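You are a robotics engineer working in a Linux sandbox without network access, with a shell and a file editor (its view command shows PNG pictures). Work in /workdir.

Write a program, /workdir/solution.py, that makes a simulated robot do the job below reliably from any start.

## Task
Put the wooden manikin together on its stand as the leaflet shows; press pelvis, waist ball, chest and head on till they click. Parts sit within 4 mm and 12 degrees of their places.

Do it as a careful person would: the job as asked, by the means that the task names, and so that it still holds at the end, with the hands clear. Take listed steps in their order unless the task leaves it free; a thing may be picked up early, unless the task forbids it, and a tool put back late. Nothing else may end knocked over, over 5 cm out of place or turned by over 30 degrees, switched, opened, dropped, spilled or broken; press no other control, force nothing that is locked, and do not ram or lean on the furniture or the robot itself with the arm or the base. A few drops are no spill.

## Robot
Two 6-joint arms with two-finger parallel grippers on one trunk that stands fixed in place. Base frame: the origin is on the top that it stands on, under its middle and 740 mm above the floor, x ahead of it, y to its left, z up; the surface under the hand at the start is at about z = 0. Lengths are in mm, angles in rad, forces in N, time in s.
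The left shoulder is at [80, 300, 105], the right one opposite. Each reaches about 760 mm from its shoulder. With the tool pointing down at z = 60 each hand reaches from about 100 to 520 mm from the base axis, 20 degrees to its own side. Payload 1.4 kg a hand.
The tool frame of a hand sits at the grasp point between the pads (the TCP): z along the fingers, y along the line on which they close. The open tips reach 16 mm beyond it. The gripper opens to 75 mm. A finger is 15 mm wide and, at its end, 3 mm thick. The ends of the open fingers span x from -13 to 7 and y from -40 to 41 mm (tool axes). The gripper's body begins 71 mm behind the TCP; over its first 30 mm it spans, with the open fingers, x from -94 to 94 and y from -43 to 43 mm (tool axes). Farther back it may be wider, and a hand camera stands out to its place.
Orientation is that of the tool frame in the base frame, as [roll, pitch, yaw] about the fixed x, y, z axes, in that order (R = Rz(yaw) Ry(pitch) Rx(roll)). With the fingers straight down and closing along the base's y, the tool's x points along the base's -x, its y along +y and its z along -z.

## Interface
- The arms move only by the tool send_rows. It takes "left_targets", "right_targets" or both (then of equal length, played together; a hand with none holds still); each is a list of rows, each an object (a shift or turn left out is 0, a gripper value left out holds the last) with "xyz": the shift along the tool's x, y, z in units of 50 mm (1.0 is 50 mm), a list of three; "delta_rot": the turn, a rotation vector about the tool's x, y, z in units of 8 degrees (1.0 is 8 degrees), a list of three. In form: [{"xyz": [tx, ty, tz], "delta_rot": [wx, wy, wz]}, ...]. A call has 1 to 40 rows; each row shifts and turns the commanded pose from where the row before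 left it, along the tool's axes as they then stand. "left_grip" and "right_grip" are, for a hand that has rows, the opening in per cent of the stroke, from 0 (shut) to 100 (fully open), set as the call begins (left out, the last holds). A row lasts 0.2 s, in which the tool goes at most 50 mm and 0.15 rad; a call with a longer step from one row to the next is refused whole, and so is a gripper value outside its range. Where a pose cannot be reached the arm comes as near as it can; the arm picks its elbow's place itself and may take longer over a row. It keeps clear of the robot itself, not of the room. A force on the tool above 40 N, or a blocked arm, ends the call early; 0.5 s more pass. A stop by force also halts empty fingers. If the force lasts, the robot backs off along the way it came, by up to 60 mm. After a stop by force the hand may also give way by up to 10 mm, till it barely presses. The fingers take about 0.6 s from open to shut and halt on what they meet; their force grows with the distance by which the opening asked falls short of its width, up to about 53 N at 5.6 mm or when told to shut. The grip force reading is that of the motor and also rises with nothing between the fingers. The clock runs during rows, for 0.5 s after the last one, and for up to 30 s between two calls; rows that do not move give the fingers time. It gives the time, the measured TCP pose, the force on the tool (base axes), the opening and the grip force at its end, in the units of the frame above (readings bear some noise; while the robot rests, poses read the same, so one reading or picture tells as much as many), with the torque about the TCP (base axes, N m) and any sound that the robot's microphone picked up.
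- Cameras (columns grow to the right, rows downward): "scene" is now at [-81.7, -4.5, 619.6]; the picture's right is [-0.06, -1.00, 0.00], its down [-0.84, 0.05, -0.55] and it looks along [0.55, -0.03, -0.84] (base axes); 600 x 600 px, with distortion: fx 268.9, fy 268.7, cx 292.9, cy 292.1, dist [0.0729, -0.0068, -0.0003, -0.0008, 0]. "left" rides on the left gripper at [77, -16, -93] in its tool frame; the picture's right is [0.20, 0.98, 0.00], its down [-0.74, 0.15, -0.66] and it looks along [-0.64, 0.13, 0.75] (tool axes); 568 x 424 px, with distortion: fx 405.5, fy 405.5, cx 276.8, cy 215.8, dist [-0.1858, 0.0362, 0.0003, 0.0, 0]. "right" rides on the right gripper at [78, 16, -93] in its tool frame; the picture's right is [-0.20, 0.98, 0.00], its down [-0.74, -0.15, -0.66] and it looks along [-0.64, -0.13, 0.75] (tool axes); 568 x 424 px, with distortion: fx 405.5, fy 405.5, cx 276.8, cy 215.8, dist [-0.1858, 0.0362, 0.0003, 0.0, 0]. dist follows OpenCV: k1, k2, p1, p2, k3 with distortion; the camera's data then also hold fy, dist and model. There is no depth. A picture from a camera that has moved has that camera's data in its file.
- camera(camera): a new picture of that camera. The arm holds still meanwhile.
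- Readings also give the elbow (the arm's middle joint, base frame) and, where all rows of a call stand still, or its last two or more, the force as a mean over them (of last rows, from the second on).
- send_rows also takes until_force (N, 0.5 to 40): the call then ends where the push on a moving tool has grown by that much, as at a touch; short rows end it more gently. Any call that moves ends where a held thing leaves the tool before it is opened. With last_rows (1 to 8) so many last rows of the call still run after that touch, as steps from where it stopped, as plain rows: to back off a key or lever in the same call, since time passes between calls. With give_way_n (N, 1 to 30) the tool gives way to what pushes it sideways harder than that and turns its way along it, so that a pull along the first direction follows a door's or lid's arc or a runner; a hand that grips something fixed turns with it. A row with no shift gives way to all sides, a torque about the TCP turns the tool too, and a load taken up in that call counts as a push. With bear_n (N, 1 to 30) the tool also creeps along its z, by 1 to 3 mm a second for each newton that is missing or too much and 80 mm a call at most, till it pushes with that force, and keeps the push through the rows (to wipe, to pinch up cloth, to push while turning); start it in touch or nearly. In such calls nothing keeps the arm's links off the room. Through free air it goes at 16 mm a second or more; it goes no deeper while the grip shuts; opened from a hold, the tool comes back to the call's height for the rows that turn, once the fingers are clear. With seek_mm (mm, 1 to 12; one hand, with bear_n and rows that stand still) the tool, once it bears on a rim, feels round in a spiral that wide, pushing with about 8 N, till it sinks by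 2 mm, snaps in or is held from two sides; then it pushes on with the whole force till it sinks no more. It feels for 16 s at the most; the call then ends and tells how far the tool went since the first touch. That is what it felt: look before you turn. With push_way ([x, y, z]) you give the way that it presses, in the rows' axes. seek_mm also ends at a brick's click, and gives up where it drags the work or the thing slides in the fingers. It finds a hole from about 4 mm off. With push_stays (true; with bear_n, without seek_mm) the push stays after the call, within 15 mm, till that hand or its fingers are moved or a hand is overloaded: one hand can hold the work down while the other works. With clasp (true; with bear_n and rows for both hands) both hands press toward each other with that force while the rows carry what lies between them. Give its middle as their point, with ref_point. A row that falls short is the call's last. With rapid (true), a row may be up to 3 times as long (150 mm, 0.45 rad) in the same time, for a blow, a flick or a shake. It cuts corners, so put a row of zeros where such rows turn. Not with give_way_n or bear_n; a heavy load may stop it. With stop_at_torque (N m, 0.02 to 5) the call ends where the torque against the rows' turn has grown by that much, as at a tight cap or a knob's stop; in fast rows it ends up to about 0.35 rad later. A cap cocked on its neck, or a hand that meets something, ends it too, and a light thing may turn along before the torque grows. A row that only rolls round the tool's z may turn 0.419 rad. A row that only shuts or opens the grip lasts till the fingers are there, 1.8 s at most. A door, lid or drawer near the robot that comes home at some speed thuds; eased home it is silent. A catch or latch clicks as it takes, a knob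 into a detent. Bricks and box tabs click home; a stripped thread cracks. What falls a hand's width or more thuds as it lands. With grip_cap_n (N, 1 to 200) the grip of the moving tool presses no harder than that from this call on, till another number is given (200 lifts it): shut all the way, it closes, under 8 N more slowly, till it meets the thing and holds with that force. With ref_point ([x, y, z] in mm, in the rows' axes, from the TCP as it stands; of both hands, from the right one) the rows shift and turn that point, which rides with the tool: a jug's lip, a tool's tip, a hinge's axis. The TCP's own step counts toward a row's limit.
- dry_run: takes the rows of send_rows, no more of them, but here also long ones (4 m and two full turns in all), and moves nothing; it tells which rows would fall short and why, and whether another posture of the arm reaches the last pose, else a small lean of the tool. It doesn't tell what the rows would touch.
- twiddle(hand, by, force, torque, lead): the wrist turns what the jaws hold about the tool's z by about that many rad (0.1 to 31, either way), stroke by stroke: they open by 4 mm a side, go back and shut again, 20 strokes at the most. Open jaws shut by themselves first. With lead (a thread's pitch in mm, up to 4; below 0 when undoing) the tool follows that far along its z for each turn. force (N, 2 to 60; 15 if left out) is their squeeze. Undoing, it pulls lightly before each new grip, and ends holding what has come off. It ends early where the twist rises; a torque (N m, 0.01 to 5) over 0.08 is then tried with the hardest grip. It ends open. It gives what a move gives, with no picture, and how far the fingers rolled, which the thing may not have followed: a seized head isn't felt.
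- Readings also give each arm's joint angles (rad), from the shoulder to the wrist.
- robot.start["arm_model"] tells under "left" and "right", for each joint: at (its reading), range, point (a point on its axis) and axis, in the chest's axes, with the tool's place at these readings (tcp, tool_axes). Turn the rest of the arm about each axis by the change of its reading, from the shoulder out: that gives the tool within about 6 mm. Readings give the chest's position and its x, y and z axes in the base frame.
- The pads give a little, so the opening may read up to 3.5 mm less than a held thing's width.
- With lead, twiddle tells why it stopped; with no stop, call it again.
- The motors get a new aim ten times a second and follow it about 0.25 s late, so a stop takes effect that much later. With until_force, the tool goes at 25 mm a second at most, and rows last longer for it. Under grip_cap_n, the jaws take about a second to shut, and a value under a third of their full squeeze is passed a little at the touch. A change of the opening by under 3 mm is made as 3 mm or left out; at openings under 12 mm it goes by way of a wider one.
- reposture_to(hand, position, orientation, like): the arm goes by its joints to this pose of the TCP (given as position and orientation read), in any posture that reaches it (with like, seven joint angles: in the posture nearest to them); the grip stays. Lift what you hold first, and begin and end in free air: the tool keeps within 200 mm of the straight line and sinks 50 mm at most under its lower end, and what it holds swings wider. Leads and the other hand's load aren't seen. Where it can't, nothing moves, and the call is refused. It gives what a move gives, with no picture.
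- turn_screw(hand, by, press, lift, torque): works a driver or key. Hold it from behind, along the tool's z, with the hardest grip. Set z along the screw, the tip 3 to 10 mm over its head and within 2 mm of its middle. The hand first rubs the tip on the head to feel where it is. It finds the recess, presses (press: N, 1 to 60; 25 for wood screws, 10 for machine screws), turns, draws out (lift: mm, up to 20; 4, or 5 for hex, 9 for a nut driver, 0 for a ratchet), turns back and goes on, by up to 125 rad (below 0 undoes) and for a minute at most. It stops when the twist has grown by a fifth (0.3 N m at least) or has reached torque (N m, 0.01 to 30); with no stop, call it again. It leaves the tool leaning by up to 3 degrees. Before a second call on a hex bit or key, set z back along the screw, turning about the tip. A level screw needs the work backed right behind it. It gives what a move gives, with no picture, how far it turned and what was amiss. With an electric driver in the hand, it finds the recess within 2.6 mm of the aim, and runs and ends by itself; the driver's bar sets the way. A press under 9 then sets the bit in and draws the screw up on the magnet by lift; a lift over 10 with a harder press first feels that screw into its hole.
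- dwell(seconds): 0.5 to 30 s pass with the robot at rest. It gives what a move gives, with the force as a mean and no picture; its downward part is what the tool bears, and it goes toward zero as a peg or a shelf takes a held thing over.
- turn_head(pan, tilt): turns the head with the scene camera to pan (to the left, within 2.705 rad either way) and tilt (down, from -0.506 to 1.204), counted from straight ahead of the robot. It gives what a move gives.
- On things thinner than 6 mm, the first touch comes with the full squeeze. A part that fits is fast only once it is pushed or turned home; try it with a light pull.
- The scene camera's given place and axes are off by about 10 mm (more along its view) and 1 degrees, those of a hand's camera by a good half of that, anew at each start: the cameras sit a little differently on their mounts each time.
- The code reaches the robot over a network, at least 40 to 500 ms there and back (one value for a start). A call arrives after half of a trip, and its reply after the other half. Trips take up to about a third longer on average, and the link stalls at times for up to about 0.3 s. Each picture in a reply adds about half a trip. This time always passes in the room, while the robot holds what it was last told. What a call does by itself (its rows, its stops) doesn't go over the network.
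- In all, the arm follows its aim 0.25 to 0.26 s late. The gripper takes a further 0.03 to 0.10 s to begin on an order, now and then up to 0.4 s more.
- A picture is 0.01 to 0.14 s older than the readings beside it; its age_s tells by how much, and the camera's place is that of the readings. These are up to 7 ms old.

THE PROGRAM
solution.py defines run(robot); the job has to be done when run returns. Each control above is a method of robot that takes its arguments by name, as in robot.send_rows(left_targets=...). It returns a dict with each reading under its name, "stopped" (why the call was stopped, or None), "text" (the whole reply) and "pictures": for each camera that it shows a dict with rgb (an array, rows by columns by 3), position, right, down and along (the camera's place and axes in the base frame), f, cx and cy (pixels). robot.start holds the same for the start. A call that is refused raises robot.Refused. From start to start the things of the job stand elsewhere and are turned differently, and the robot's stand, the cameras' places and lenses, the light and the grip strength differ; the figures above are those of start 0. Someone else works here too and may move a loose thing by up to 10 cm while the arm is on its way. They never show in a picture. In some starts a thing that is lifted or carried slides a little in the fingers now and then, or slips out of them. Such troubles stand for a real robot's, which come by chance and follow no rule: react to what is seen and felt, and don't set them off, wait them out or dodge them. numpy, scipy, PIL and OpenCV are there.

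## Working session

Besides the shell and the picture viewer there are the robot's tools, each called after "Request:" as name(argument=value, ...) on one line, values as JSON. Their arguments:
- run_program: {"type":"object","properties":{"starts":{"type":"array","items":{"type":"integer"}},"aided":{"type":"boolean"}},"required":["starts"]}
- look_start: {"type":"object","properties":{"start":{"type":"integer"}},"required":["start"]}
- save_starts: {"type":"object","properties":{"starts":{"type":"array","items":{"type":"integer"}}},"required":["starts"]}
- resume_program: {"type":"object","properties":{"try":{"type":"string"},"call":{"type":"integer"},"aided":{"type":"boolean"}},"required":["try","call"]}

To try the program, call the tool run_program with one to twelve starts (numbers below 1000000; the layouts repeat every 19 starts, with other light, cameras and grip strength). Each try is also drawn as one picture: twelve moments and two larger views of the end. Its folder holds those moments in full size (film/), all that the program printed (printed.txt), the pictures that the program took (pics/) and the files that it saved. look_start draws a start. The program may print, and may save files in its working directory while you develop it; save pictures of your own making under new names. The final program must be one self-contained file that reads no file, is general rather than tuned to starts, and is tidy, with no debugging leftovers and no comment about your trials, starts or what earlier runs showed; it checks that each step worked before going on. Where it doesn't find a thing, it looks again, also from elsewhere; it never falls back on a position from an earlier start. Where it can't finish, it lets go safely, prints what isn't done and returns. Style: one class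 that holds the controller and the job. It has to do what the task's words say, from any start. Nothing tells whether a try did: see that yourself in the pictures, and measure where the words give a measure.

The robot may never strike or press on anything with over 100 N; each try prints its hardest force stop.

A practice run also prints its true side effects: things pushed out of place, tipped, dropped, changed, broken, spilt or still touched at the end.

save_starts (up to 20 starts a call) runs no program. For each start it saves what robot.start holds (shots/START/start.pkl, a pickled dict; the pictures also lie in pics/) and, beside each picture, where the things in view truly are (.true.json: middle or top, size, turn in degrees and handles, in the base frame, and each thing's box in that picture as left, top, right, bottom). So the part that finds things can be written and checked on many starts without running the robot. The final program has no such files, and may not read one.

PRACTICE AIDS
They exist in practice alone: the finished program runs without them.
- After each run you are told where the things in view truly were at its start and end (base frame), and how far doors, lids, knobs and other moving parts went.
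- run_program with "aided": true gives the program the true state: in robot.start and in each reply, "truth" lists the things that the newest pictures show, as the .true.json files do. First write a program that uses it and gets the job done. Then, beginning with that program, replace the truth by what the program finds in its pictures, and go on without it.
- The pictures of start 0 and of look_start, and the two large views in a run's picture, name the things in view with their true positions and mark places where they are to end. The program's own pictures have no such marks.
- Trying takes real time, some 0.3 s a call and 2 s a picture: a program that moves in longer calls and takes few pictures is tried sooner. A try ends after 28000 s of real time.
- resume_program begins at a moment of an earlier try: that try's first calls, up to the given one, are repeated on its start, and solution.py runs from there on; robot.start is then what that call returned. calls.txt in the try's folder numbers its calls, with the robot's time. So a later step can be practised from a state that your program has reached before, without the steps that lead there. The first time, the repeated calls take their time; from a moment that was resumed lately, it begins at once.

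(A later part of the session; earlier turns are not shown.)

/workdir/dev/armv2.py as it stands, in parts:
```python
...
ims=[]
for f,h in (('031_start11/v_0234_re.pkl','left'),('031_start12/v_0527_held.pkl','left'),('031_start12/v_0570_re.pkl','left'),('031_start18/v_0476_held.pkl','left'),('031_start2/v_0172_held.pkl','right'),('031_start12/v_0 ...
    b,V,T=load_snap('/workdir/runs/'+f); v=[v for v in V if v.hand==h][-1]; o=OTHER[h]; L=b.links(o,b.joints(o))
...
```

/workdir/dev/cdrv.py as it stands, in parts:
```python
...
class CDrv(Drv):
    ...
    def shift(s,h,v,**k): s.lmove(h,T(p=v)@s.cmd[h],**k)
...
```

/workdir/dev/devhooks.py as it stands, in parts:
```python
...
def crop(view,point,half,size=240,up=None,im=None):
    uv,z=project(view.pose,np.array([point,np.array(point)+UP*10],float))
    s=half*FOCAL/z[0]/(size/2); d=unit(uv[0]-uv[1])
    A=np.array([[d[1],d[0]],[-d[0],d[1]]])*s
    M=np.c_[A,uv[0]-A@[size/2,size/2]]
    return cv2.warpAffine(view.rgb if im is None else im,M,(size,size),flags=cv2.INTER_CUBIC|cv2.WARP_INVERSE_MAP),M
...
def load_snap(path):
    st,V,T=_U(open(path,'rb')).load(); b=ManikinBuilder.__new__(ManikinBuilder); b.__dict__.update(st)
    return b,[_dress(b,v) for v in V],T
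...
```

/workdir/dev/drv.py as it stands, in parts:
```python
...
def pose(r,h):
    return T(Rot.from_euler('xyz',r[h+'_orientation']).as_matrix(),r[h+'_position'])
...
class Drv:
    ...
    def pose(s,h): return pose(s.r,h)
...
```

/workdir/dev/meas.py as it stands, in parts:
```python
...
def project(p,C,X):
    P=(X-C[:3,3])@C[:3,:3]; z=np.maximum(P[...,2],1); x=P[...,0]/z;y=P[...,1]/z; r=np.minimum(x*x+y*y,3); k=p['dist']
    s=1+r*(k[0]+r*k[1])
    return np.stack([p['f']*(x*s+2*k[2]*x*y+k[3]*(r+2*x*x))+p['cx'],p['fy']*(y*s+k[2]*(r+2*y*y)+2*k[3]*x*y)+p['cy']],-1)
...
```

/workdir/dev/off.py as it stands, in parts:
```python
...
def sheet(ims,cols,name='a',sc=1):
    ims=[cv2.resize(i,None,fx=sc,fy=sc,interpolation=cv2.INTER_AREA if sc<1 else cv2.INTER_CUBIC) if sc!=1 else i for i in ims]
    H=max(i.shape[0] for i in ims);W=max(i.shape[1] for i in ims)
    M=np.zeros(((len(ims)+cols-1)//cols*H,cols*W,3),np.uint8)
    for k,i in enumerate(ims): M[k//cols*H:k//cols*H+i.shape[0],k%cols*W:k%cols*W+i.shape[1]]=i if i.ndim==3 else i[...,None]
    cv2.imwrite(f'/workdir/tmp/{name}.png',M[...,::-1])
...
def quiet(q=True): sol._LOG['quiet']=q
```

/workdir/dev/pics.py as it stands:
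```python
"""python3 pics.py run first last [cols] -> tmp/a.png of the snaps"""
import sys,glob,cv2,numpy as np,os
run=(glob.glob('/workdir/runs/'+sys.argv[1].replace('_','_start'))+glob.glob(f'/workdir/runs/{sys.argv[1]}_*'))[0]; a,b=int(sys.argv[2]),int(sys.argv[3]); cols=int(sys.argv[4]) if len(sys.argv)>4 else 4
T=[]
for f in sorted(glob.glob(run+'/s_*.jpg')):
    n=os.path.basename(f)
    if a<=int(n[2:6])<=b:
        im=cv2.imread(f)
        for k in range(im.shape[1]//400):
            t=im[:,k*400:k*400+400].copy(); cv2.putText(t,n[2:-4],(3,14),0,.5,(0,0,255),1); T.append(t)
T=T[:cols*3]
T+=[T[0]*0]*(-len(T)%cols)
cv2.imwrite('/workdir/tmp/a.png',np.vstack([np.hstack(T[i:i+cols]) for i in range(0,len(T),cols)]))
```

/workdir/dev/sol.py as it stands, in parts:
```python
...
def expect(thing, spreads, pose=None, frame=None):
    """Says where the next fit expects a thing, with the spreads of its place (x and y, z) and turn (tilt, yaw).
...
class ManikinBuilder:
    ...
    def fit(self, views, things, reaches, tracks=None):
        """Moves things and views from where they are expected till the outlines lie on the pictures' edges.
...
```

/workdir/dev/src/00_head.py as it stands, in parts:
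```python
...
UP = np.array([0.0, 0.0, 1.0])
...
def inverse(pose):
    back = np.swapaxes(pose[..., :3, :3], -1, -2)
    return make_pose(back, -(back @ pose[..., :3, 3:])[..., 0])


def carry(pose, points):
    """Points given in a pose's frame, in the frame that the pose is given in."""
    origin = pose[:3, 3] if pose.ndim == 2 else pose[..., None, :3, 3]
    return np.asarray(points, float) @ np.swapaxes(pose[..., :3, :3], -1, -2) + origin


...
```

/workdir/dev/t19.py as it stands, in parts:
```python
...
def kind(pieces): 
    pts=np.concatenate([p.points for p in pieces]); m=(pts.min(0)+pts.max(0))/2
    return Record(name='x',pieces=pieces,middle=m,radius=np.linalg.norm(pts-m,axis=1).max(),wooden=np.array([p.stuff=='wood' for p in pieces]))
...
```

```bash
cd /workdir/dev; cat lg.sh; grep -E "PLAN|SETBACK|LEFT|handover|search" ../runs/033_start18/log.txt | cut -c1-200; for n in 12 11 9; do echo; grep -E "PLAN|SETBACK|LEFT|handover|search" ../runs/033_start$n/log.txt | cut -c1-120; done
```

```text
#!/bin/bash
# lg.sh run[_start] first last [pattern to drop]
f=$(ls -d /workdir/runs/${1/_/_start} /workdir/runs/${1}_* 2>/dev/null | head -1)/log.txt
awk -v a=${2:-0} -v b=${3:-99999} '{ if (match($0,/^\[[0-9]+ /)) n=substr($0,2,RLENGTH-2)+0; if (n>=a && n<=b) print }' $f | grep -Ev "${4:- mv |CHECKP|watch|placing c|guesses}" | sed 's/np.float64//g; s/array//g; s/\[ */[/g' | tr -s ' ' | cut -c1-${W:-150}
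[56 231s] PLAN foot left put down 15 3.64 [206.07 169.17   8.76] 4.4 [-0. -0. 37.] [ 0.  0. -1.]
[73 314s] PLAN foot right fit 15 1.65 [294.55 111.02  10.37] 4.4 [-0.   -8.9  35.47] [ 0.    0.81 -0.59]
[106 390s] LEFT right foot [0.02 0.31 0.05 0.28 0.2  0.05] 0.62 130 False
[106 403s] PLAN foot left put down 15 12.5 [463.65 180.09   9.2 ] 45.2 [-10.8   10.76   3.71] [ 0.   -0.98  0.21]
[124 476s] PLAN foot left hand over 15 5.51 [170.9   40.86  11.99] 45.2 [-10.8    7.36  -2.17] [ 0.   -0.67  0.74]
[133 512s] handover 4.31 put down 13.27
[146 551s] SETBACK the fingers missed the foot
[147 564s] handover 4.3 put down 13.04
[163 608s] handover inf put down 13.42
[166 619s] SETBACK the left arm stopped: stopped in row 4 (right hand): the held thing left the tool; the commanded pose is now the measured one
[180 656s] search [287.89  64.69   0.  ] 6
[180 664s] PLAN waist ball left put down 15 9.36 [325.54  28.97   8.8 ] 30.0 [ 0.42  0.72 19.36] [-0.05 -0.09 -0.99]
[199 698s] SETBACK no hand gets at the foot
[199 698s] SETBACK no hand gets at the foot
[199 699s] SETBACK no hand gets at the foot
[199 699s] SETBACK no hand gets at the foot
[199 699s] SETBACK no hand gets at the foot
    log('SETBACK',setback); self.count_setback()  #D

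[56 210s] PLAN foot left fit 15 2.91 [459.88  48.46   9.24] 4.4 [-2.3   8.6  35.47] [ 0.21 -0.78 -0.59]
[67 249s] handover inf put down 5.62
[75 287s] PLAN foot right fit 15 5.41 [139.56  34.72   0.72] 4.4 [-0. -0. 37.] [ 0.  0. -1.]
[110 348s] LEFT left foot [-0.2   0.01  0.16 -0.12  0.01 -1.77] 0.63 88 False
[110 353s] PLAN foot left put down 15 9.17 [468.46 251.5    9.44] 4.4 [ 0.  0. 37.] [-0. -0. -1.]
[129 408s] PLAN foot right fit 15 1.65 [138.76  37.     2.19] 4.4 [-0.   -8.9  35.47] [ 0.    0.81 -0.59]
[158 482s] LEFT right foot [-0.13  0.28 -0.19  0.44  0.13 -2.62] 0.53 124 False
[158 509s] PLAN shin right fit 15 0.47 [242.29 178.32   8.85] 20.8 [-0.25 -0.77 35.59] [ 0.25  0.77 -0.59]
[187 588s] LEFT right shin [ 0.18  0.11 -0.22 -0.05 -0.15 -0.  ] 0.48 205 False
[187 594s] PLAN shin left fit 15 0.5 [366.21 186.18   9.06] 20.8 [-0.68 -0.3  35.67] [ 0.68  0.3  -0.67]
[219 650s] LEFT left shin [ 0.08  0.19 -0.34  0.04 -0.24 -0.  ] 0.61 180 False
[219 663s] PLAN thigh left fit 15 0.41 [270.27  67.35   9.07] 26.2 [ 0.25  0.77 39.59] [-0.25 -0.77 -0.59]
[248 716s] LEFT right thigh [-0.03 -0.33 -0.28  0.09 -0.08 -0.  ] 0.65 176 False
[248 721s] PLAN thigh left fit 15 0.81 [104.77 131.49  -0.47] 26.2 [ 0.45  0.5  39.74] [-0.45 -0.5  -0.74]
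[284 768s] LEFT left thigh [ 0.12  0.24 -0.26  0.04 -0.22 -0.  ] 0.44 200 False
[284 773s] PLAN pelvis right fit 15 0.87 [200.75 -49.47   8.15] 38.6 [-0.   -3.35 16.72] [ 0.    0.67 -0.74]
[321 850s] LEFT pelvis [-0.28 -0.02  0.04 -0.33 -0.05  1.19] 0.56 217 True
[321 858s] PLAN waist ball right fit 15 1.51 [ 232.75 -167.84    8.71] 30.0 [-3.63 -0.77 17.85] [ 0.73  0.15 -0.67]
[354 929s] LEFT waist ball [-0.23  0.27 -0.67  0.39  0.12 -0.  ] 0.61 128 True
[354 937s] PLAN chest right hand over 15 6.72 [ 408.34 -174.93   24.43] 62.6 [-4.97  0.   42.52] [ 0.99 -0.   -0.1 ]
[363 953s] handover inf put down 10.71
[371 973s] PLAN chest right hand over 15 5.56 [ 388.09 -169.86   24.62] 62.6 [-4.97  0.   41.48] [ 0.99 -0.    0.1 ]
[380 986s] handover 4.33 put down 12.84
[423 1077s] LEFT chest [-0.    0.   -0.63  0.07 -0.01 -0.62] 0.64 280 True
[423 1088s] PLAN arm left fit 9 2.71 [419.94 196.07 144.71] 18.6 [-0.98 26.63  4.49] [ 0.12 -0.73 -0.67]
[456 1150s] LEFT left arm [ 0.25  0.07  0.36 -2.13 -0.24 -1.46] 0.6 251 False
[456 1156s] PLAN arm right fit 9 3.55 [ 419.36 -263.81  144.25] 18.6 [ 2.57 28.55  6.47] [-0.23 -0.7  -0.67]
[505 1300s] LEFT right arm [ 0.26 -0.01  0.62  2.43  0.28 -0.06] 0.58 231 False
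[505 1307s] PLAN head right fit 15 0.52 [ 252.54 -259.96   17.78] 31.6 [-7.31  0.   35.75] [ 0.91  0.   -0.41]
[543 1414s] LEFT head [ 0.09 -0.14  0.06 -0.26  0.2   0.  ] 0.7 142 True

[56 224s] PLAN foot left fit 15 1.79 [334.95 139.     9.79] 4.4 [-4.45  7.71 35.47] [ 0.4  -0.7  -0.59]
[117 377s] LEFT left foot [-0.85  0.23  0.06 -0.03  0.18  2.06] 0.61 128 False
[117 381s] PLAN foot left put down 15 4.61 [491.34 155.1    9.28] 4.4 [ 2.4  -2.4  39.46] [-0.22  0.22 -0.95]
[134 428s] PLAN foot right fit 15 1.8 [310.79 109.44   9.79] 4.4 [-2.3  -8.6  35.47] [ 0.21  0.78 -0.59]
[166 503s] LEFT right foot [-0.1   0.12  0.1   0.21  0.29 -0.5 ] 0.58 147 False
[166 522s] PLAN shin left fit 15 0.63 [411.14 -50.25   8.96] 20.8 [-3.96  0.84 37.94] [ 0.79 -0.17 -0.59]
[211 623s] LEFT left shin [-0.09 -0.38 -0.07 -0.22 -0.01  0.  ] 0.57 168 False
[211 627s] PLAN shin right fit 15 0.77 [ 155.14 -127.99    0.07] 20.8 [ 0.23 -0.71 35.67] [-0.23  0.71 -0.67]
[242 694s] LEFT right shin [ 0.4   0.2  -0.1  -0.33  0.02  0.  ] 0.62 197 False
[242 707s] PLAN thigh left fit 15 0.56 [164.42  18.66  -0.1 ] 26.2 [-0.65  0.48 39.59] [ 0.65 -0.48 -0.59]
[271 768s] LEFT left thigh [ 0.23 -0.48  0.12 -0.15  0.01  0.  ] 0.69 212 False
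[271 777s] PLAN thigh right fit 15 0.63 [ 410.86 -277.2     8.71] 26.2 [-0.79 -0.17 39.59] [ 0.79  0.17 -0.59]
[302 846s] LEFT right thigh [ 0.51  0.27  0.09 -0.19 -0.2  -0.  ] 0.41 194 False
[302 849s] PLAN pelvis right fit 15 2.06 [ 339.59 -298.03    9.12] 38.6 [ 0.    5.35 18.95] [-0.   -0.67 -0.74]
[339 938s] LEFT pelvis [-0.78  0.05  1.18 -0.42 -0.14  0.52] 0.56 228 True
[339 946s] PLAN waist ball right fit 15 6.94 [ 170.83 -238.7    -0.76] 30.0 [-1.45  4.47 20.97] [ 0.18 -0.56 -0.81]
[373 1039s] LEFT waist ball [-0.17 -0.11 -0.47  0.2   0.49  0.  ] 0.51 147 True
[373 1045s] PLAN chest right fit 15 5.35 [ 449.8  -106.99   24.58] 62.6 [-10.76   0.    39.71] [0.98 0.   0.21]
[410 1141s] LEFT chest [-0.03 -0.02 -0.18 -0.25  0.22 -0.92] 0.6 232 True
[410 1151s] PLAN arm left fit 9 2.2 [437.3   90.45 144.52] 18.6 [-0.   27.63  3.26] [ 0.   -0.85 -0.52]
[440 1227s] LEFT left arm [-0.03  0.08  0.58 -2.17  0.45 -0.95] 0.58 222 False
[440 1231s] PLAN arm right fit 9 6.66 [ 430.78 -369.26  144.08] 18.6 [ 3.72 27.26  7.19] [-0.34 -0.59 -0.74]
[471 1299s] LEFT right arm [ 0.62  0.01  0.54  2.51  0.05 -1.29] 0.58 217 False
[471 1304s] PLAN head right fit 15 0.89 [ 294.26 -408.28   16.31] 31.6 [-5.   0.  32.5] [1. 0. 0.]
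[506 1400s] LEFT head [ 1.11 -0.01  0.03 -0.41  0.37  0.  ] 0.65 144 True

[56 213s] PLAN foot left put down 15 3.67 [244.6  110.11   9.19] 4.4 [ 0. -0. 37.] [-0.  0. -1.]
[74 288s] PLAN foot right fit 15 1.7 [307.22  64.85   9.85] 4.4 [-2.3  -8.6  35.47] [ 0.21  0.78 -0.59]
[105 364s] LEFT right foot [-0.19  0.12  0.02  0.09  0.11 -0.63] 0.67 135 False
[105 372s] PLAN foot left put down 15 3.67 [180.79 111.02   0.83] 4.4 [ 0. -0. 37.] [-0.  0. -1.]
[123 417s] PLAN foot left fit 15 1.67 [293.23  78.74   9.69] 4.4 [ 2.3   8.6  35.47] [-0.21 -0.78 -0.59]
[154 492s] LEFT left foot [ 0.19 -0.21  0.05  0.21  0.32 -2.05] 0.58 125 False
[154 520s] PLAN shin left fit 15 0.5 [252.52 -97.13   8.78] 20.8 [-0.4   0.7  35.59] [ 0.4  -0.7  -0.59]
[184 580s] LEFT left shin [ 0.18  0.11  0.07 -0.32 -0.01  0.  ] 0.61 147 False
[184 586s] PLAN shin right put down 15 2.02 [ 185.32 -319.72    0.18] 20.8 [-0.14  0.15 35.98] [ 0.14 -0.15 -0.98]
[203 639s] PLAN shin right fit 15 0.49 [299.88  71.63   8.87] 20.8 [-0.25  0.77 35.59] [ 0.25 -0.77 -0.59]
[246 742s] LEFT right shin [ 0.54 -0.3  -0.33 -0.52 -0.6   0.  ] 0.5 211 False
[246 752s] PLAN thigh right fit 15 0.49 [389.65 -39.8    8.83] 26.2 [-0.65 -0.48 39.59] [ 0.65  0.48 -0.59]
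[276 818s] LEFT left thigh [ 0.26  0.06 -0.33  0.03 -0.17  0.  ] 0.6 191 False
[276 823s] PLAN thigh right fit 15 1.71 [  86.16 -155.52    0.32] 26.2 [-0.59  0.   39.81] [ 0.59  0.   -0.81]
[317 916s] LEFT right thigh [ 0.26  0.2  -0.08  0.14  0.14 -0.  ] 0.53 213 False
[317 920s] PLAN pelvis right put down 15 3.9 [ 198.95 -193.17    9.61] 38.6 [ 0.  0. 18.] [-0. -0. -1.]
[337 961s] PLAN pelvis right fit 15 2.04 [149.72   0.29   1.77] 38.6 [ 0.    2.94 17.05] [-0.   -0.59 -0.81]
[373 1046s] LEFT pelvis [-0.21 -0.14 -0.04  0.27 -0.11  1.13] 0.57 208 True
[373 1057s] PLAN waist ball right fit 15 1.68 [288.84 -31.31   8.61] 30.0 [-3.63 -0.77 17.85] [ 0.73  0.15 -0.67]
[409 1141s] LEFT waist ball [-0.3   0.03 -0.42  0.46  0.12 -0.  ] 0.78 125 True
[409 1146s] PLAN chest right hand over 15 5.42 [ 190.95 -438.18   19.77] 51.9 [ -6.93 -17.    26.  ] [0.87 0.5  0.  ]
[419 1165s] handover 3.39 put down 10.81
[467 1302s] LEFT chest [ 0.44 -0.03 -0.28 -0.27  0.03  0.05] 0.66 253 True
[467 1311s] PLAN arm left fit 9 2.21 [414.84  41.16 144.38] 18.6 [-0.   27.63  3.26] [ 0.   -0.85 -0.52]
[515 1404s] LEFT left arm [ 0.53 -0.    0.34 -2.16 -0.07 -2.11] 0.71 229 False
[515 1408s] PLAN arm right fit 9 10.26 [ 412.74 -418.39  144.63] 15.8 [  5.33  33.02 -29.1 ] [-0.48 -0.72 -0.5 ]
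[547 1475s] LEFT right arm [-0.12  0.05 -0.07  0.39 -0.12  0.05] 0.44 151 False
[547 1483s] PLAN head right put down 15 9.55 [ 428.48 -332.41   16.37] 31.6 [-3.35  0.   36.22] [ 0.67 -0.   -0.74]
[567 1528s] PLAN head right fit 15 1.22 [ 150.59 -171.23    1.59] 31.6 [ 0.45  0.5  33.24] [-0.45 -0.5  -0.74]
[606 1643s] LEFT head [-0.18 -0.04  0.06  0.06  0.49 -0.  ] 0.67 136 True
```

```bash
cd /workdir/dev; W=170 ./lg.sh 033_18 106 180 'CHECKP|watch|placing c' | grep -v "^\[1[67][0-9] .* mv" | head -90; python3 pics.py 033_18 106 166 4
```

```text
[106 390s] guesses [0.66 0.55 0.23]
[106 390s] LEFT right foot [0.02 0.31 0.05 0.28 0.2 0.05] 0.62 130 False
[106 403s] PLAN foot left put down 15 12.5 [463.65 180.09 9.2 ] 45.2 [-10.8 10.76 3.71] [0. -0.98 0.21]
[107 410s] mv l 1 {'left_grip': 80.3} at [238.5 -109.6 83.9] lag [-0.7 1. 1.7] F [1.2, -1.0, 0.3] gap 60.0 0.1 
[108 415s] mv l 27 at [472.9 175.2 63.5] lag [-0.9 0. 4.2] F [-0.3, -0.4, 1.6] gap 60.0 0.1 
[109 416s] recheck foot [0.26 0.66 1.48 -0.47 0.97 0.34] 0.69 104
[110 417s] mv l 3 at [473.9 181.9 42.5] lag [-0.6 1.1 3.4] F [-5.8, 0.3, 0.4] gap 60.0 0.1 
[111 418s] mv l 5 at [473.4 185. 24.2] lag [-0.8 0.5 2.8] F [5.0, -2.7, 0.9] gap 60.0 0.1 
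[112 418s] mv l 2 at [473.6 184.9 23.6] lag [-1.4 -0.1 4.1] F [0.6, -0.1, 1.4] gap 60.0 0.2 
[113 419s] close 0.59 126 [0.12 -0.19 0.73 -2.43 1.44 0.35] [1.19 0.72 -1.96]
[114 420s] mv l 1 {'left_grip': 0.0, 'grip_cap_n': 30.0} at [473.9 184.8 21.2] lag [-1. -0. 1.7] F [-0.7, -0.8, 0.1] gap 44.2 25.8 
[115 423s] mv l 8 at [474.2 184.4 48.7] lag [-1. -0.7 -1.1] F [-1.6, -0.4, -1.0] gap 44.2 25.6 
[116 423s] in hand [0.77 -0.37 -0.37 -1.25 1.73 1.59] 0.68 99
[117 456s] mv l 34 at [162.2 41.9 53.4] lag [0.3 -0.9 3.2] F [0.5, -0.9, 0.4] gap 44.2 26.3 
[118 457s] in hand [-0.54 -0.06 0.15 -0.08 -0.04 0.23] 0.72 98
[119 461s] mv l 6 at [162.6 42.3 27.1] lag [0.2 -0.5 1.9] F [-0.4, 1.1, 0.9] gap 44.2 26.1 
[120 463s] mv l 11 at [162.4 42.1 22.9] lag [-0.1 -0.8 8.6] F [1.3, -0.4, 6.7] gap 44.2 26.4 
[121 464s] mv l 2 at [162.7 42.2 23.4] lag [-0.2 -0.2 0.5] F [2.9, -5.4, 1.7] gap 44.2 25.8 
[122 465s] mv l 1 {'left_grip': 74.3} at [162.5 42.1 23.3] lag [-0.4 -0.3 0.4] F [-0.5, 0.4, 0.2] gap 56.1 0.0 
[123 466s] mv l 9 at [163.5 53.6 61.9] lag [-1.2 0.8 -3.3] F [-0.2, -0.1, -0.9] gap 56.1 0.2 
[124 467s] guesses [0.4 0.09 0.07 0.11 0.25 0.51 0.48]
[124 467s] recheck foot [-0.77 -4.18 2.69 4.54 0.12 -3.39] 0.51 100
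[124 476s] PLAN foot left hand over 15 5.51 [170.9 40.86 11.99] 45.2 [-10.8 7.36 -2.17] [0. -0.67 0.74]
[125 481s] mv l 1 {'left_grip': 80.3} at [164. 53.2 62.4] lag [-0.7 0.4 -2.9] F [0.1, -0.9, -2.8] gap 60.3 0.0 
[126 483s] mv l 14 at [161.1 69.5 49.9] lag [-0.5 -0.9 1.4] F [-1.1, -0.8, 1.5] gap 60.3 0.0 
[127 484s] guesses [0.67 0.32 0.63]
[127 484s] recheck foot [0.76 0.9 1.3 0.92 -1.42 1.72] 0.62 99
[128 484s] mv l 3 at [160.4 55.2 35.2] lag [-0.7 -0.6 1.3] F [0.3, 1.2, 1.1] gap 60.3 0.0 
[129 485s] mv l 5 at [161. 43. 22.7] lag [-0.1 -0.7 2. ] F [1.2, 1.5, 2.5] gap 60.3 0.1 
[130 486s] close 0.6 124 [-0.67 0.23 -0.11 1.61 1.07 -2.48] [-0.66 1. -1.91]
[131 487s] mv l 1 {'left_grip': 0.0, 'grip_cap_n': 30.0} at [161.3 42.9 22.1] lag [0.6 -0.7 1.4] F [1.6, -2.7, 2.4] gap 44.2 30.9 
[132 490s] mv l 8 at [158. 44.3 48. ] lag [-1.9 0.3 -2.6] F [-0.1, 0.2, 0.1] gap 44.2 30.4 
[133 490s] in hand [-0.23 1.12 0.27 1.35 0.41 -2.89] 0.64 107
[133 512s] handover 4.31 put down 13.27
[134 527s] mv l 18 at [322.8 59.9 288.2] lag [-1. -1.9 -0.9] F [0.5, -0.6, 0.9] gap 44.2 30.6 
[135 528s] in hand [0.15 -0.05 0.34 0.74 -0.24 -1.28] 0.7 104
[136 537s] mv r 23 at [312.9 -16.3 315.3] lag [0.1 -1.8 -1.8] F [-0.9, -0.2, -0.3] gap 12.9 0.1 
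[138 539s] recheck foot [0.45 -0.96 0.47 1.64 0.65 -0.85] 0.68 137
[139 541s] mv r 4 at [327.7 9.6 308.2] lag [-1. -2.6 -2.3] F [-3.0, -4.4, -5.2] gap 12.9 0.1 
[140 543s] mv r 6 at [341.2 33.3 303. ] lag [-0.9 -2. -3.2] F [-1.0, -2.9, -0.3] gap 12.9 0.0 
[141 544s] mv r 2 at [342.5 34.6 307.2] lag [0. -2.4 -1.1] F [-0.4, -1.7, 0.1] gap 12.9 0.0 
[143 546s] close 0.63 131 [0.29 -0.42 0.44 -0.18 -0.11 0.07] [-0.48 0.84 -0.56]
[144 547s] mv r 1 {'right_grip': 0.0, 'grip_cap_n': 30.0} at [342.8 34.5 307.1] lag [0.3 -2.5 -1.2] F [-1.3, -0.4, -1.3] gap 0.0 0.0 
[145 548s] mv r 1 {'right_grip': 17.3} at [342.8 35.3 309.1] lag [0.3 -1.8 0.9] F [1.7, -0.5, 0.9] gap 13.1 0.0 
[146 551s] mv r 7 at [312.9 -13.5 318.8] lag [0.7 -0. 0.6] F [1.6, 1.9, 1.6] gap 13.1 0.0 
[146 551s] SETBACK the fingers missed the foot
[147 564s] handover 4.3 put down 13.04
[148 578s] mv l 6 at [270.3 72.5 220.2] lag [-0.1 0.4 2.1] F [0.9, 0.4, 1.8] gap 44.2 30.2 
[149 579s] in hand [0.15 -0.09 -0.1 1.44 1.55 -0.56] 0.67 104
[150 581s] mv r 7 at [278.8 2.9 263.8] lag [0.5 -1.9 0.7] F [1.7, -0.4, -0.1] gap 13.1 0.1 
[152 583s] recheck foot [0.17 -0.06 0.9 0.64 0.63 -0.61] 0.67 137
[153 584s] mv r 4 at [286. 30.5 249.7] lag [-1.6 -2.5 -0.7] F [-0.9, -1.5, -0.1] gap 13.1 0.0 
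[154 586s] mv r 6 at [294.5 54. 237.2] lag [-1.1 -2.5 -2.7] F [-0.9, -1.9, -0.6] gap 13.1 0.1 
[155 587s] mv r 2 at [294.6 56.5 239.6] lag [-1.4 -2.1 -2. ] F [-1.3, -1.6, -0.8] gap 13.1 0.0 
[157 589s] close 0.66 128 [0.73 -0.32 0.36 -0.44 -1.66 -0.56] [0.31 0.26 1.09]
[158 591s] mv r 1 {'right_grip': 0.0, 'grip_cap_n': 30.0} at [295.8 56.9 239.8] lag [-0.2 -1.7 -1.8] F [-0.5, -0.6, 0.3] gap 3.2 32.4 
[159 593s] mv l 1 at [270.2 73.1 220.6] lag [-0.5 -0.1 0. ] F [2.5, -0.6, 0.2] gap 44.2 30.3 
[163 597s] in hand [-0.89 -0.14 0.34 -3.9 4.19 7.22] 0.66 198
[163 608s] handover inf put down 13.42
[166 619s] SETBACK the left arm stopped: stopped in row 4 (right hand): the held thing left the tool; the commanded pose is now the measured one
[180 656s] search [287.89 64.69 0. ] 6
[180 656s] recheck shin [-0.13 -0.13 0.12 0.02 -0. -0.16] 0.65 293
[180 656s] recheck waist ball [0.15 -0.17 0.01 0.02 0.09 -0.19] 0.71 233
[180 656s] guesses [0.04 0.02]
[180 656s] haunt foot 0.01 290
[180 660s] blob [375.89 110.69] 3.46 foot 0.77 220
[180 664s] PLAN waist ball left put down 15 9.36 [325.54 28.97 8.8 ] 30.0 [0.42 0.72 19.36] [-0.05 -0.09 -0.99]
```

View /workdir/tmp/a.png

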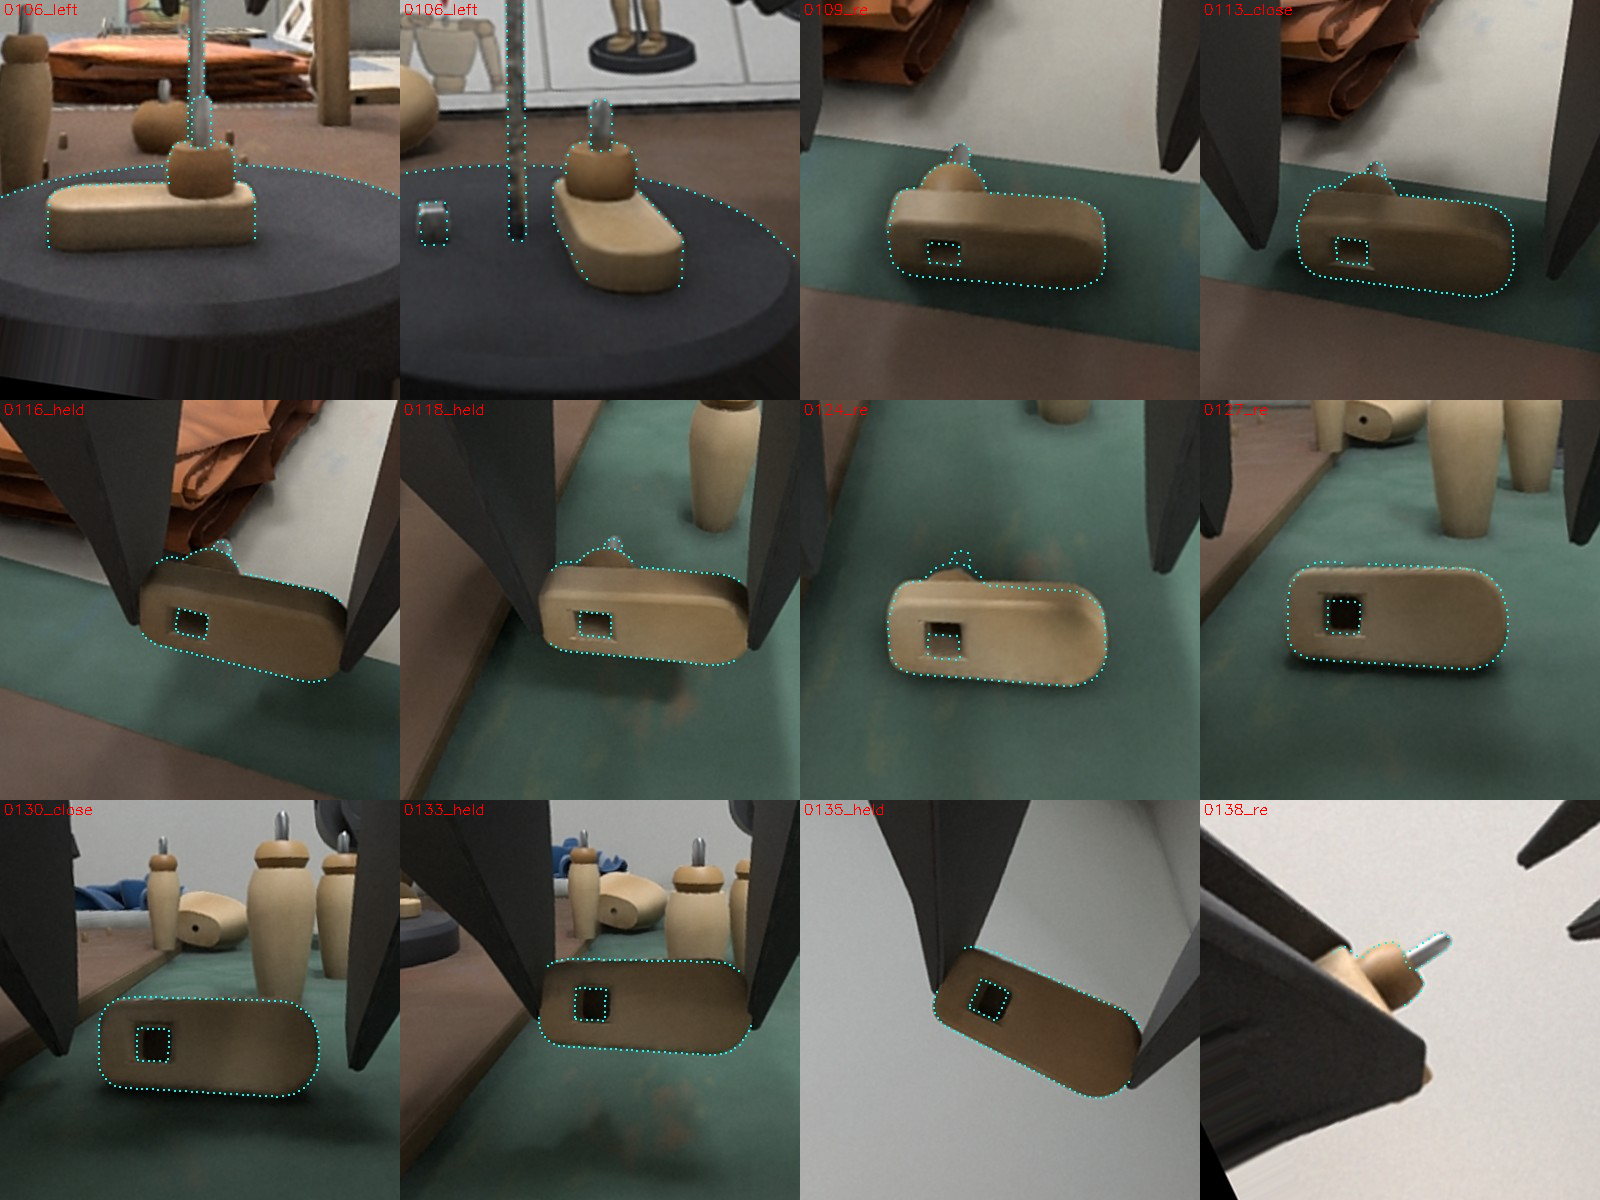

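```bash
cd /workdir/dev; W=220 ./lg.sh 033_18 158 167 'CHECKP|watch'; cat pics.py
```

```text
[158 591s] mv r 1 {'right_grip': 0.0, 'grip_cap_n': 30.0} at [295.8 56.9 239.8] lag [-0.2 -1.7 -1.8] F [-0.5, -0.6, 0.3] gap 3.2 32.4 
[159 593s] mv l 1 at [270.2 73.1 220.6] lag [-0.5 -0.1 0. ] F [2.5, -0.6, 0.2] gap 44.2 30.3 
[160 594s] mv l 1 {'left_grip': 75.6} at [270.2 73.1 220.6] lag [-0.2 0.1 0.1] F [0.1, -0.4, 0.5] gap 57.0 0.1 
[161 596s] mv l 11 at [214. 90.5 219.5] lag [-0. -1.7 -0.4] F [1.5, -0.3, -0.1] gap 57.0 0.1 
[163 597s] in hand [-0.89 -0.14 0.34 -3.9 4.19 7.22] 0.66 198
[163 597s] placing costs [inf] inf
[163 608s] placing costs [inf inf inf inf] 13.42
[163 608s] handover inf put down 13.42
[164 618s] mv l 22 at [247.7 112.3 263.7] lag [-52.1 -300.6 13.9] F [0.8, -0.1, 1.5] gap 57.0 0.0 stopped in row 4 (right hand): the held thing left the tool; the commanded pose is now the measured one ['heard: thud', 's
[166 619s] SETBACK the left arm stopped: stopped in row 4 (right hand): the held thing left the tool; the commanded pose is now the measured one
"""python3 pics.py run first last [cols] -> tmp/a.png of the snaps"""
import sys,glob,cv2,numpy as np,os
run=(glob.glob('/workdir/runs/'+sys.argv[1].replace('_','_start'))+glob.glob(f'/workdir/runs/{sys.argv[1]}_*'))[0]; a,b=int(sys.argv[2]),int(sys.argv[3]); cols=int(sys.argv[4]) if len(sys.argv)>4 else 4
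T=[]
for f in sorted(glob.glob(run+'/s_*.jpg')):
    n=os.path.basename(f)
    if a<=int(n[2:6])<=b:
        im=cv2.imread(f)
        for k in range(im.shape[1]//400):
            t=im[:,k*400:k*400+400].copy(); cv2.putText(t,n[2:-4],(3,14),0,.5,(0,0,255),1); T.append(t)
T=T[:cols*3]
T+=[T[0]*0]*(-len(T)%cols)
cv2.imwrite('/workdir/tmp/a.png',np.vstack([np.hstack(T[i:i+cols]) for i in range(0,len(T),cols)]))
```

```bash
cd /workdir/dev; python3 pics.py 033_18 139 166 4
```

```text
(no output)
```

View /workdir/tmp/a.png

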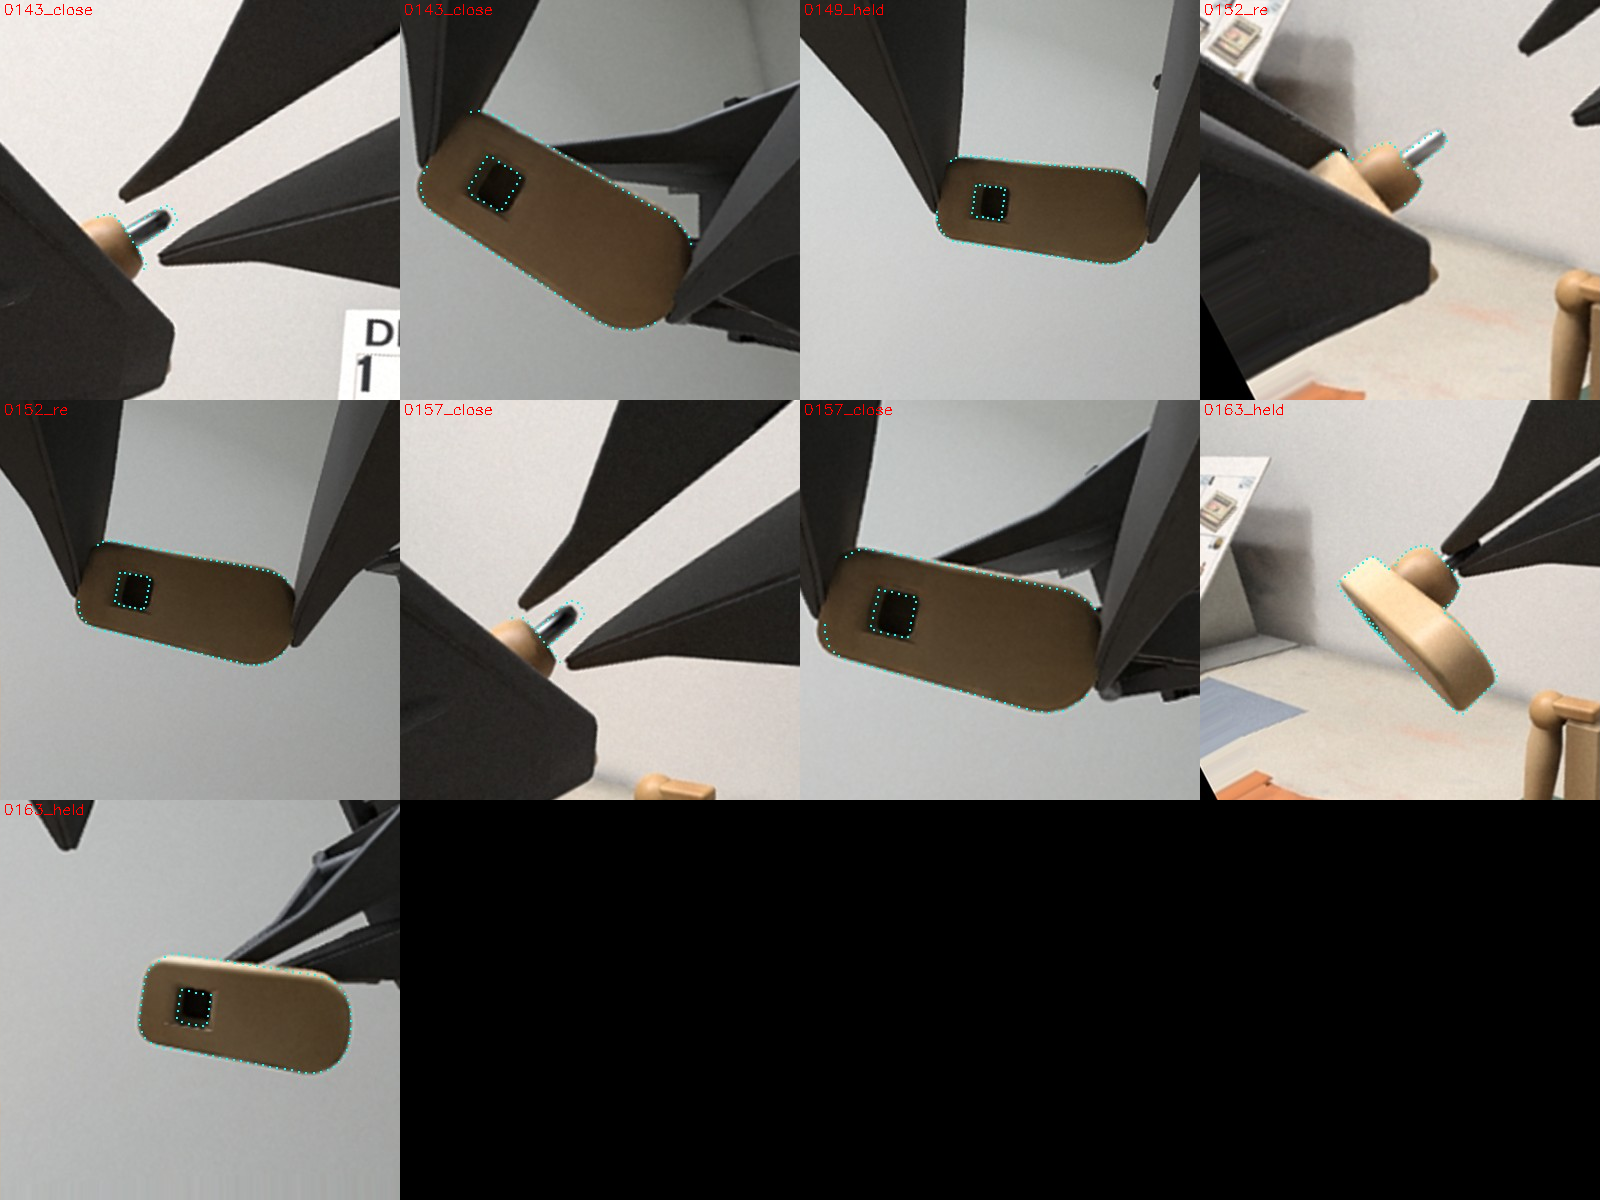

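```bash
cd /workdir/dev; cat > /tmp/v.py <<'E'
from off import *
quiet()
import os
for run in sorted(glob.glob('/workdir/runs/03[13]_*')):
  F=sorted(glob.glob(run+'/v_0*.pkl'))
  for a,c in zip(F,F[1:]):
    if a.endswith('_re.pkl') and c.endswith('_close.pkl'):
        b0,V0,T0=load_snap(a); b,V,T=load_snap(c); t=T[0]; h=V[0].hand
        tool=b.tool(h); p0=t.pose.copy(); s0=t.support
        v0=V0[0]; v0.spread=np.repeat([.15,.0005],3)
        b.fit([V[0],v0],[expect(t,(4,4,0.03,0.05))],[6,4,2.5,1.5,1.5])
        g=inverse(p0)@tool@shift(UP*5)
        d=(inverse(tool)@t.pose@g)[:3,3]-UP*5
        print(run[-11:],os.path.basename(c)[2:6],t.kind.name,h,'HAND' if len(V)>1 else '    ',d,round(s0,2),round(t.support,2))
E
./r /tmp/v.py
```

```text
031_start11 0063 foot left      [-0.47 -0.67  0.77] 0.42 0.48
031_start11 0108 foot left      [ 0.17  0.09 -0.06] 0.6 0.66
031_start11 0127 foot right      [-0.44 -0.25 -0.04] 0.43 0.53
031_start11 0177 shin left      [-0.64  0.36  0.3 ] 0.48 0.56
031_start11 0208 shin right      [-0.13  0.17  0.19] 0.69 0.71
031_start11 0237 thigh left      [-0.21 -0.65  0.23] 0.45 0.51
031_start11 0284 thigh right      [-0.26 -0.56  0.03] 0.47 0.56
031_start11 0327 pelvis right      [-1.68 -0.18 -0.79] 0.43 0.5
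031_start11 0438 pelvis right      [-0.14  1.33 -2.43] 0.36 0.4
031_start11 0477 waist ball left      [ 0.14 -0.11 -0.28] 0.59 0.64
031_start11 0515 chest right      [-0.04  0.07 -0.02] 0.71 0.75
031_start11 0544 chest right      [ 0.02 -0.06  0.05] 0.02 0.36
031_start12 0063 foot left      [-0.04  0.07 -0.01] 0.57 0.59
031_start12 0079 foot left      [0.01 0.03 0.07] 0.59 0.69
031_start12 0163 foot left      [ 0.08 -0.05 -0.1 ] 0.53 0.58
031_start12 0183 foot right      [ 0.1  -0.11 -0.18] 0.64 0.7
031_start12 0214 shin right      [ 0.   -0.05 -0.05] 0.51 0.53
031_start12 0243 shin left      [-0.41  0.08  0.13] 0.38 0.38
031_start12 0274 thigh left      [-0.03  0.32  0.19] 0.31 0.38
031_start12 0308 thigh left      [-0.21  0.18  0.27] 0.61 0.6
031_start12 0340 pelvis left      [-0.26  0.51 -2.4 ] 0.43 0.56
031_start12 0448 pelvis right      [-0.75  0.14 -0.7 ] 0.3 0.43
031_start12 0483 waist ball left      [ 0.22  0.   -0.19] 0.56 0.53
031_start12 0522 chest left      [ 0.01  0.06 -0.16] 0.44 0.48
031_start12 0533 chest right      [ 0.18 -0.05 -0.68] 0.33 0.46
031_start12 0575 arm left      [-0.05  0.03  0.02] 0.5 0.56
031_start12 0607 arm right      [ 0.38 -0.16 -0.69] 0.47 0.52
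031_start18 0062 foot left      [ 0.45 -0.17 -0.64] 0.66 0.74
031_start18 0082 foot right      [ 0.14 -0.01 -0.19] 0.62 0.66
031_start18 0111 foot left      [-0.27 -0.16  0.23] 0.59 0.67
031_start18 0129 foot left      [-0.08  0.    0.05] 0.56 0.63
031_start18 0161 foot right      [-0.34 -0.01  0.3 ] 0.61 0.65
031_start18 0203 foot left      [ 0.11  0.04 -0.1 ] 0.61 0.69
031_start18 0222 foot left      [-0.33 -0.48  0.47] 0.4 0.53
031_start18 0269 shin right      [-0.73 -0.14  0.66] 0.45 0.54
031_start18 0299 shin left      [-0.15 -0.16 -0.57] 0.44 0.47
031_start18 0331 thigh left      [ 0.01 -0.14  0.04] 0.55 0.63
031_start18 0360 thigh right      [-0.01  0.    0.  ] 0.69 0.73
031_start18 0389 pelvis right      [-2.01  0.03 -0.75] 0.37 0.55
031_start18 0423 waist ball right      [ 0.06 -0.1  -0.06] 0.58 0.61
031_start18 0456 chest right      [-0.14  0.21  0.18] 0.82 0.83
031_start18 0470 chest left      [-0.02 -0.03  0.07] 0.65 0.7
031_start18 0512 arm left      [ 2.41 -0.36 -3.27] 0.48 0.5
031_start18 0550 arm right      [-0.12  0.08  0.45] 0.46 0.61
031_start18 0609 arm right      [-2.71 -1.25  5.55] 0.52 0.44
/031_start2 0063 foot left      [ 0.25  0.01 -0.23] 0.56 0.62
/031_start2 0093 foot right      [-0.19  0.02  0.07] 0.62 0.65
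/031_start2 0137 shin right      [ 0.55 -0.22 -0.33] 0.54 0.63
/031_start2 0164 shin left      [-0.34 -0.18  0.4 ] 0.38 0.45
/031_start2 0198 shin left      [-1.27  0.16  1.74] 0.24 0.35
/031_start2 0230 shin left      [-0.48  0.04  0.56] 0.35 0.43
/031_start2 0263 shin left      [-0.3   0.51  0.35] 0.28 0.34
033_start11 0062 foot left      [-0.24 -0.06  0.34] 0.41 0.49
033_start11 0123 foot left      [ 0.13  0.02 -0.01] 0.61 0.67
033_start11 0142 foot right      [-0.4  -0.67 -0.14] 0.46 0.53
033_start11 0173 shin left      [-0.76  0.29  0.62] 0.46 0.55
033_start11 0218 shin right      [-0.12 -0.24  0.3 ] 0.67 0.72
033_start11 0248 thigh left      [-0.01 -0.59  0.21] 0.43 0.49
033_start11 0278 thigh right      [ 0.25  0.13 -0.12] 0.49 0.56
033_start11 0310 pelvis right      [ 0.22 -0.15 -0.21] 0.34 0.41
033_start11 0346 waist ball right      [-0.09 -0.09 -0.  ] 0.81 0.86
033_start11 0380 chest right      [-0.03 -0.    0.03] 0.54 0.66
033_start11 0416 arm left      [ 2.28 -0.73 -3.11] 0.33 0.37
033_start11 0446 arm right      [ 0.14  0.1  -0.31] 0.54 0.56
033_start11 0478 head right      [ 0.27  0.26 -1.27] 0.56 0.66
033_start12 0063 foot left      [ 0.32  0.29 -0.55] 0.57 0.56
033_start12 0083 foot right      [ 0.04 -0.32 -0.43] 0.69 0.7
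033_start12 0117 foot left      [ 0.11 -0.02 -0.13] 0.51 0.58
033_start12 0135 foot right      [ 0.17 -0.22 -0.22] 0.61 0.68
033_start12 0166 shin right      [ 0.04 -0.17 -0.01] 0.48 0.55
033_start12 0194 shin left      [-0.36 -0.15  0.44] 0.38 0.39
033_start12 0225 thigh left      [-0.22  0.19  0.32] 0.36 0.4
033_start12 0254 thigh left      [-0.04 -0.08 -0.04] 0.69 0.73
033_start12 0290 pelvis right      [ 0.12 -0.22  0.25] 0.43 0.54
033_start12 0326 waist ball right      [ 0.14  0.07 -0.44] 0.51 0.52
033_start12 0360 chest right      [ 0.11  0.04 -0.17] 0.55 0.63
033_start12 0377 chest right      [ 0.08 -0.06 -0.04] 0.56 0.62
033_start12 0390 chest left HAND [ 0.04  0.34 -0.  ] 0.4 0.5
033_start12 0430 arm left      [ 5.11 -0.41 -5.45] 0.25 0.32
033_start12 0462 arm right      [ 0.44 -0.57  0.39] 0.45 0.51
033_start12 0512 head right      [ 0.05 -0.04 -0.04] 0.74 0.82
033_start18 0062 foot left      [ 0.23 -0.05 -0.34] 0.7 0.74
033_start18 0081 foot right      [ 0.16  0.02 -0.21] 0.64 0.67
033_start18 0113 foot left      [-0.18 -0.16  0.12] 0.59 0.67
033_start18 0130 foot left      [-0.7   0.09  1.23] 0.6 0.61
033_start18 0143 foot right HAND [ 0.22 -0.06 -0.26] 0.63 0.54
033_start18 0157 foot right HAND [ 0.27 -0.1  -0.22] 0.66 0.57
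033_start18 0187 waist ball left      [-0.42 -0.03  0.32] 0.69 0.66
/033_start9 0063 foot left      [ 0.33 -0.17 -0.37] 0.66 0.68
/033_start9 0082 foot right      [ 0.06 -0.09 -0.06] 0.63 0.69
/033_start9 0111 foot left      [-0.02 -0.15  0.26] 0.6 0.67
/033_start9 0129 foot left      [-0.    0.02  0.03] 0.51 0.61
/033_start9 0161 shin left      [ 0.21 -0.03 -0.16] 0.51 0.55
/033_start9 0190 shin right      [ 0.17  0.02 -0.08] 0.58 0.66
/033_start9 0210 shin right      [-0.4  -0.21  0.36] 0.46 0.5
/033_start9 0254 thigh right      [ 0.14 -0.04 -0.06] 0.57 0.62
/033_start9 0283 thigh right      [-0.03 -0.09  0.03] 0.6 0.62
/033_start9 0325 pelvis right      [ 0.33  0.07 -0.12] 0.4 0.53
/033_start9 0344 pelvis right      [ 0.07 -0.01  0.01] 0.52 0.61
/033_start9 0380 waist ball right      [ 0.07 -0.03 -0.11] 0.64 0.65
/033_start9 0416 chest right      [ 0.01  0.05 -0.02] 0.77 0.83
/033_start9 0431 chest left HAND [-0.04 -0.03  0.03] 0.55 0.64
/033_start9 0474 arm left      [-0.43 -0.09  0.72] 0.46 0.5
/033_start9 0522 arm right      [-0.03  0.03 -0.19] 0.5 0.5
/033_start9 0555 head right      [-0.06  0.07  0.38] 0.41 0.57
/033_start9 0575 head right      [0.04 0.8  0.69] 0.47 0.52
```

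```bash
cd /workdir/dev; cat > /tmp/v.py <<'E'
from off import *
quiet()
ims=[]
for f in ('033_start18/v_0143_close','033_start18/v_0157_close','033_start18/v_0163_held','033_start18/v_0081_close','033_start18/v_0062_close','033_start9/v_0082_close','033_start11/v_0142_close','033_start12/v_0135_close'):
    b,V,T=load_snap(f'/workdir/runs/{f}.pkl'); t=T[0]; v=V[0]; h=v.hand; tool=b.tool(h)
    print(f,h,carry(inverse(tool)@t.pose,[(0,0,20.1),(0,0,30)]).ravel(),b.arms[h].errors[:3])
    c=carry(tool,UP*10); im,M=crop(v,c,22,400); Mi=cv2.invertAffineTransform(M)
    for s in (1,-1):
        P=[(-32,0,-12),(-6,0,16),(6,0,16),(7,0,-12),(7,7,-12),(6,3,16),(6,0,16)]
        P=(np.array(P,float)+[0,v.gap/2,0])*[1,s,1]
        uv=project(v.pose,carry(tool,P))[0]@Mi[:,:2].T+Mi[:,2]
        cv2.polylines(im,[(uv*16).astype(np.int32)],False,(255,255,0),1,cv2.LINE_AA,4)
    ims.append(im)
sheet(ims,4)
E
./r /tmp/v.py
```

```text
033_start18/v_0143_close right [ 8.67  0.04 16.01  0.1   0.03 11.07] [ -2.84  -0.3  -10.1 ]
033_start18/v_0157_close right [ 6.64  0.57 15.49 -1.84  0.78 10.37] [ -2.84  -0.3  -10.1 ]
033_start18/v_0163_held right [ 6.97  1.2  17.2  -2.22  1.53 13.55] [ -2.84  -0.3  -10.1 ]
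033_start18/v_0081_close right [ 6.42 -0.06 17.34 -1.65 -0.05 11.61] [ -2.84  -0.3  -10.1 ]
033_start18/v_0062_close left [ 0.58  0.69 17.53  0.85  0.72  7.63] [1.05 5.32 3.35]
033_start9/v_0082_close right [ 5.87 -0.47 16.5  -2.17 -0.46 10.72] [-2.49 -5.18  2.19]
033_start11/v_0142_close right [ 6.84  0.   15.71 -1.21  0.    9.96] [ 0.43 -0.06  6.57]
033_start12/v_0135_close right [ 6.17 -0.8  17.04 -1.9  -0.78 11.32] [ 1.18 -6.24 13.57]
```

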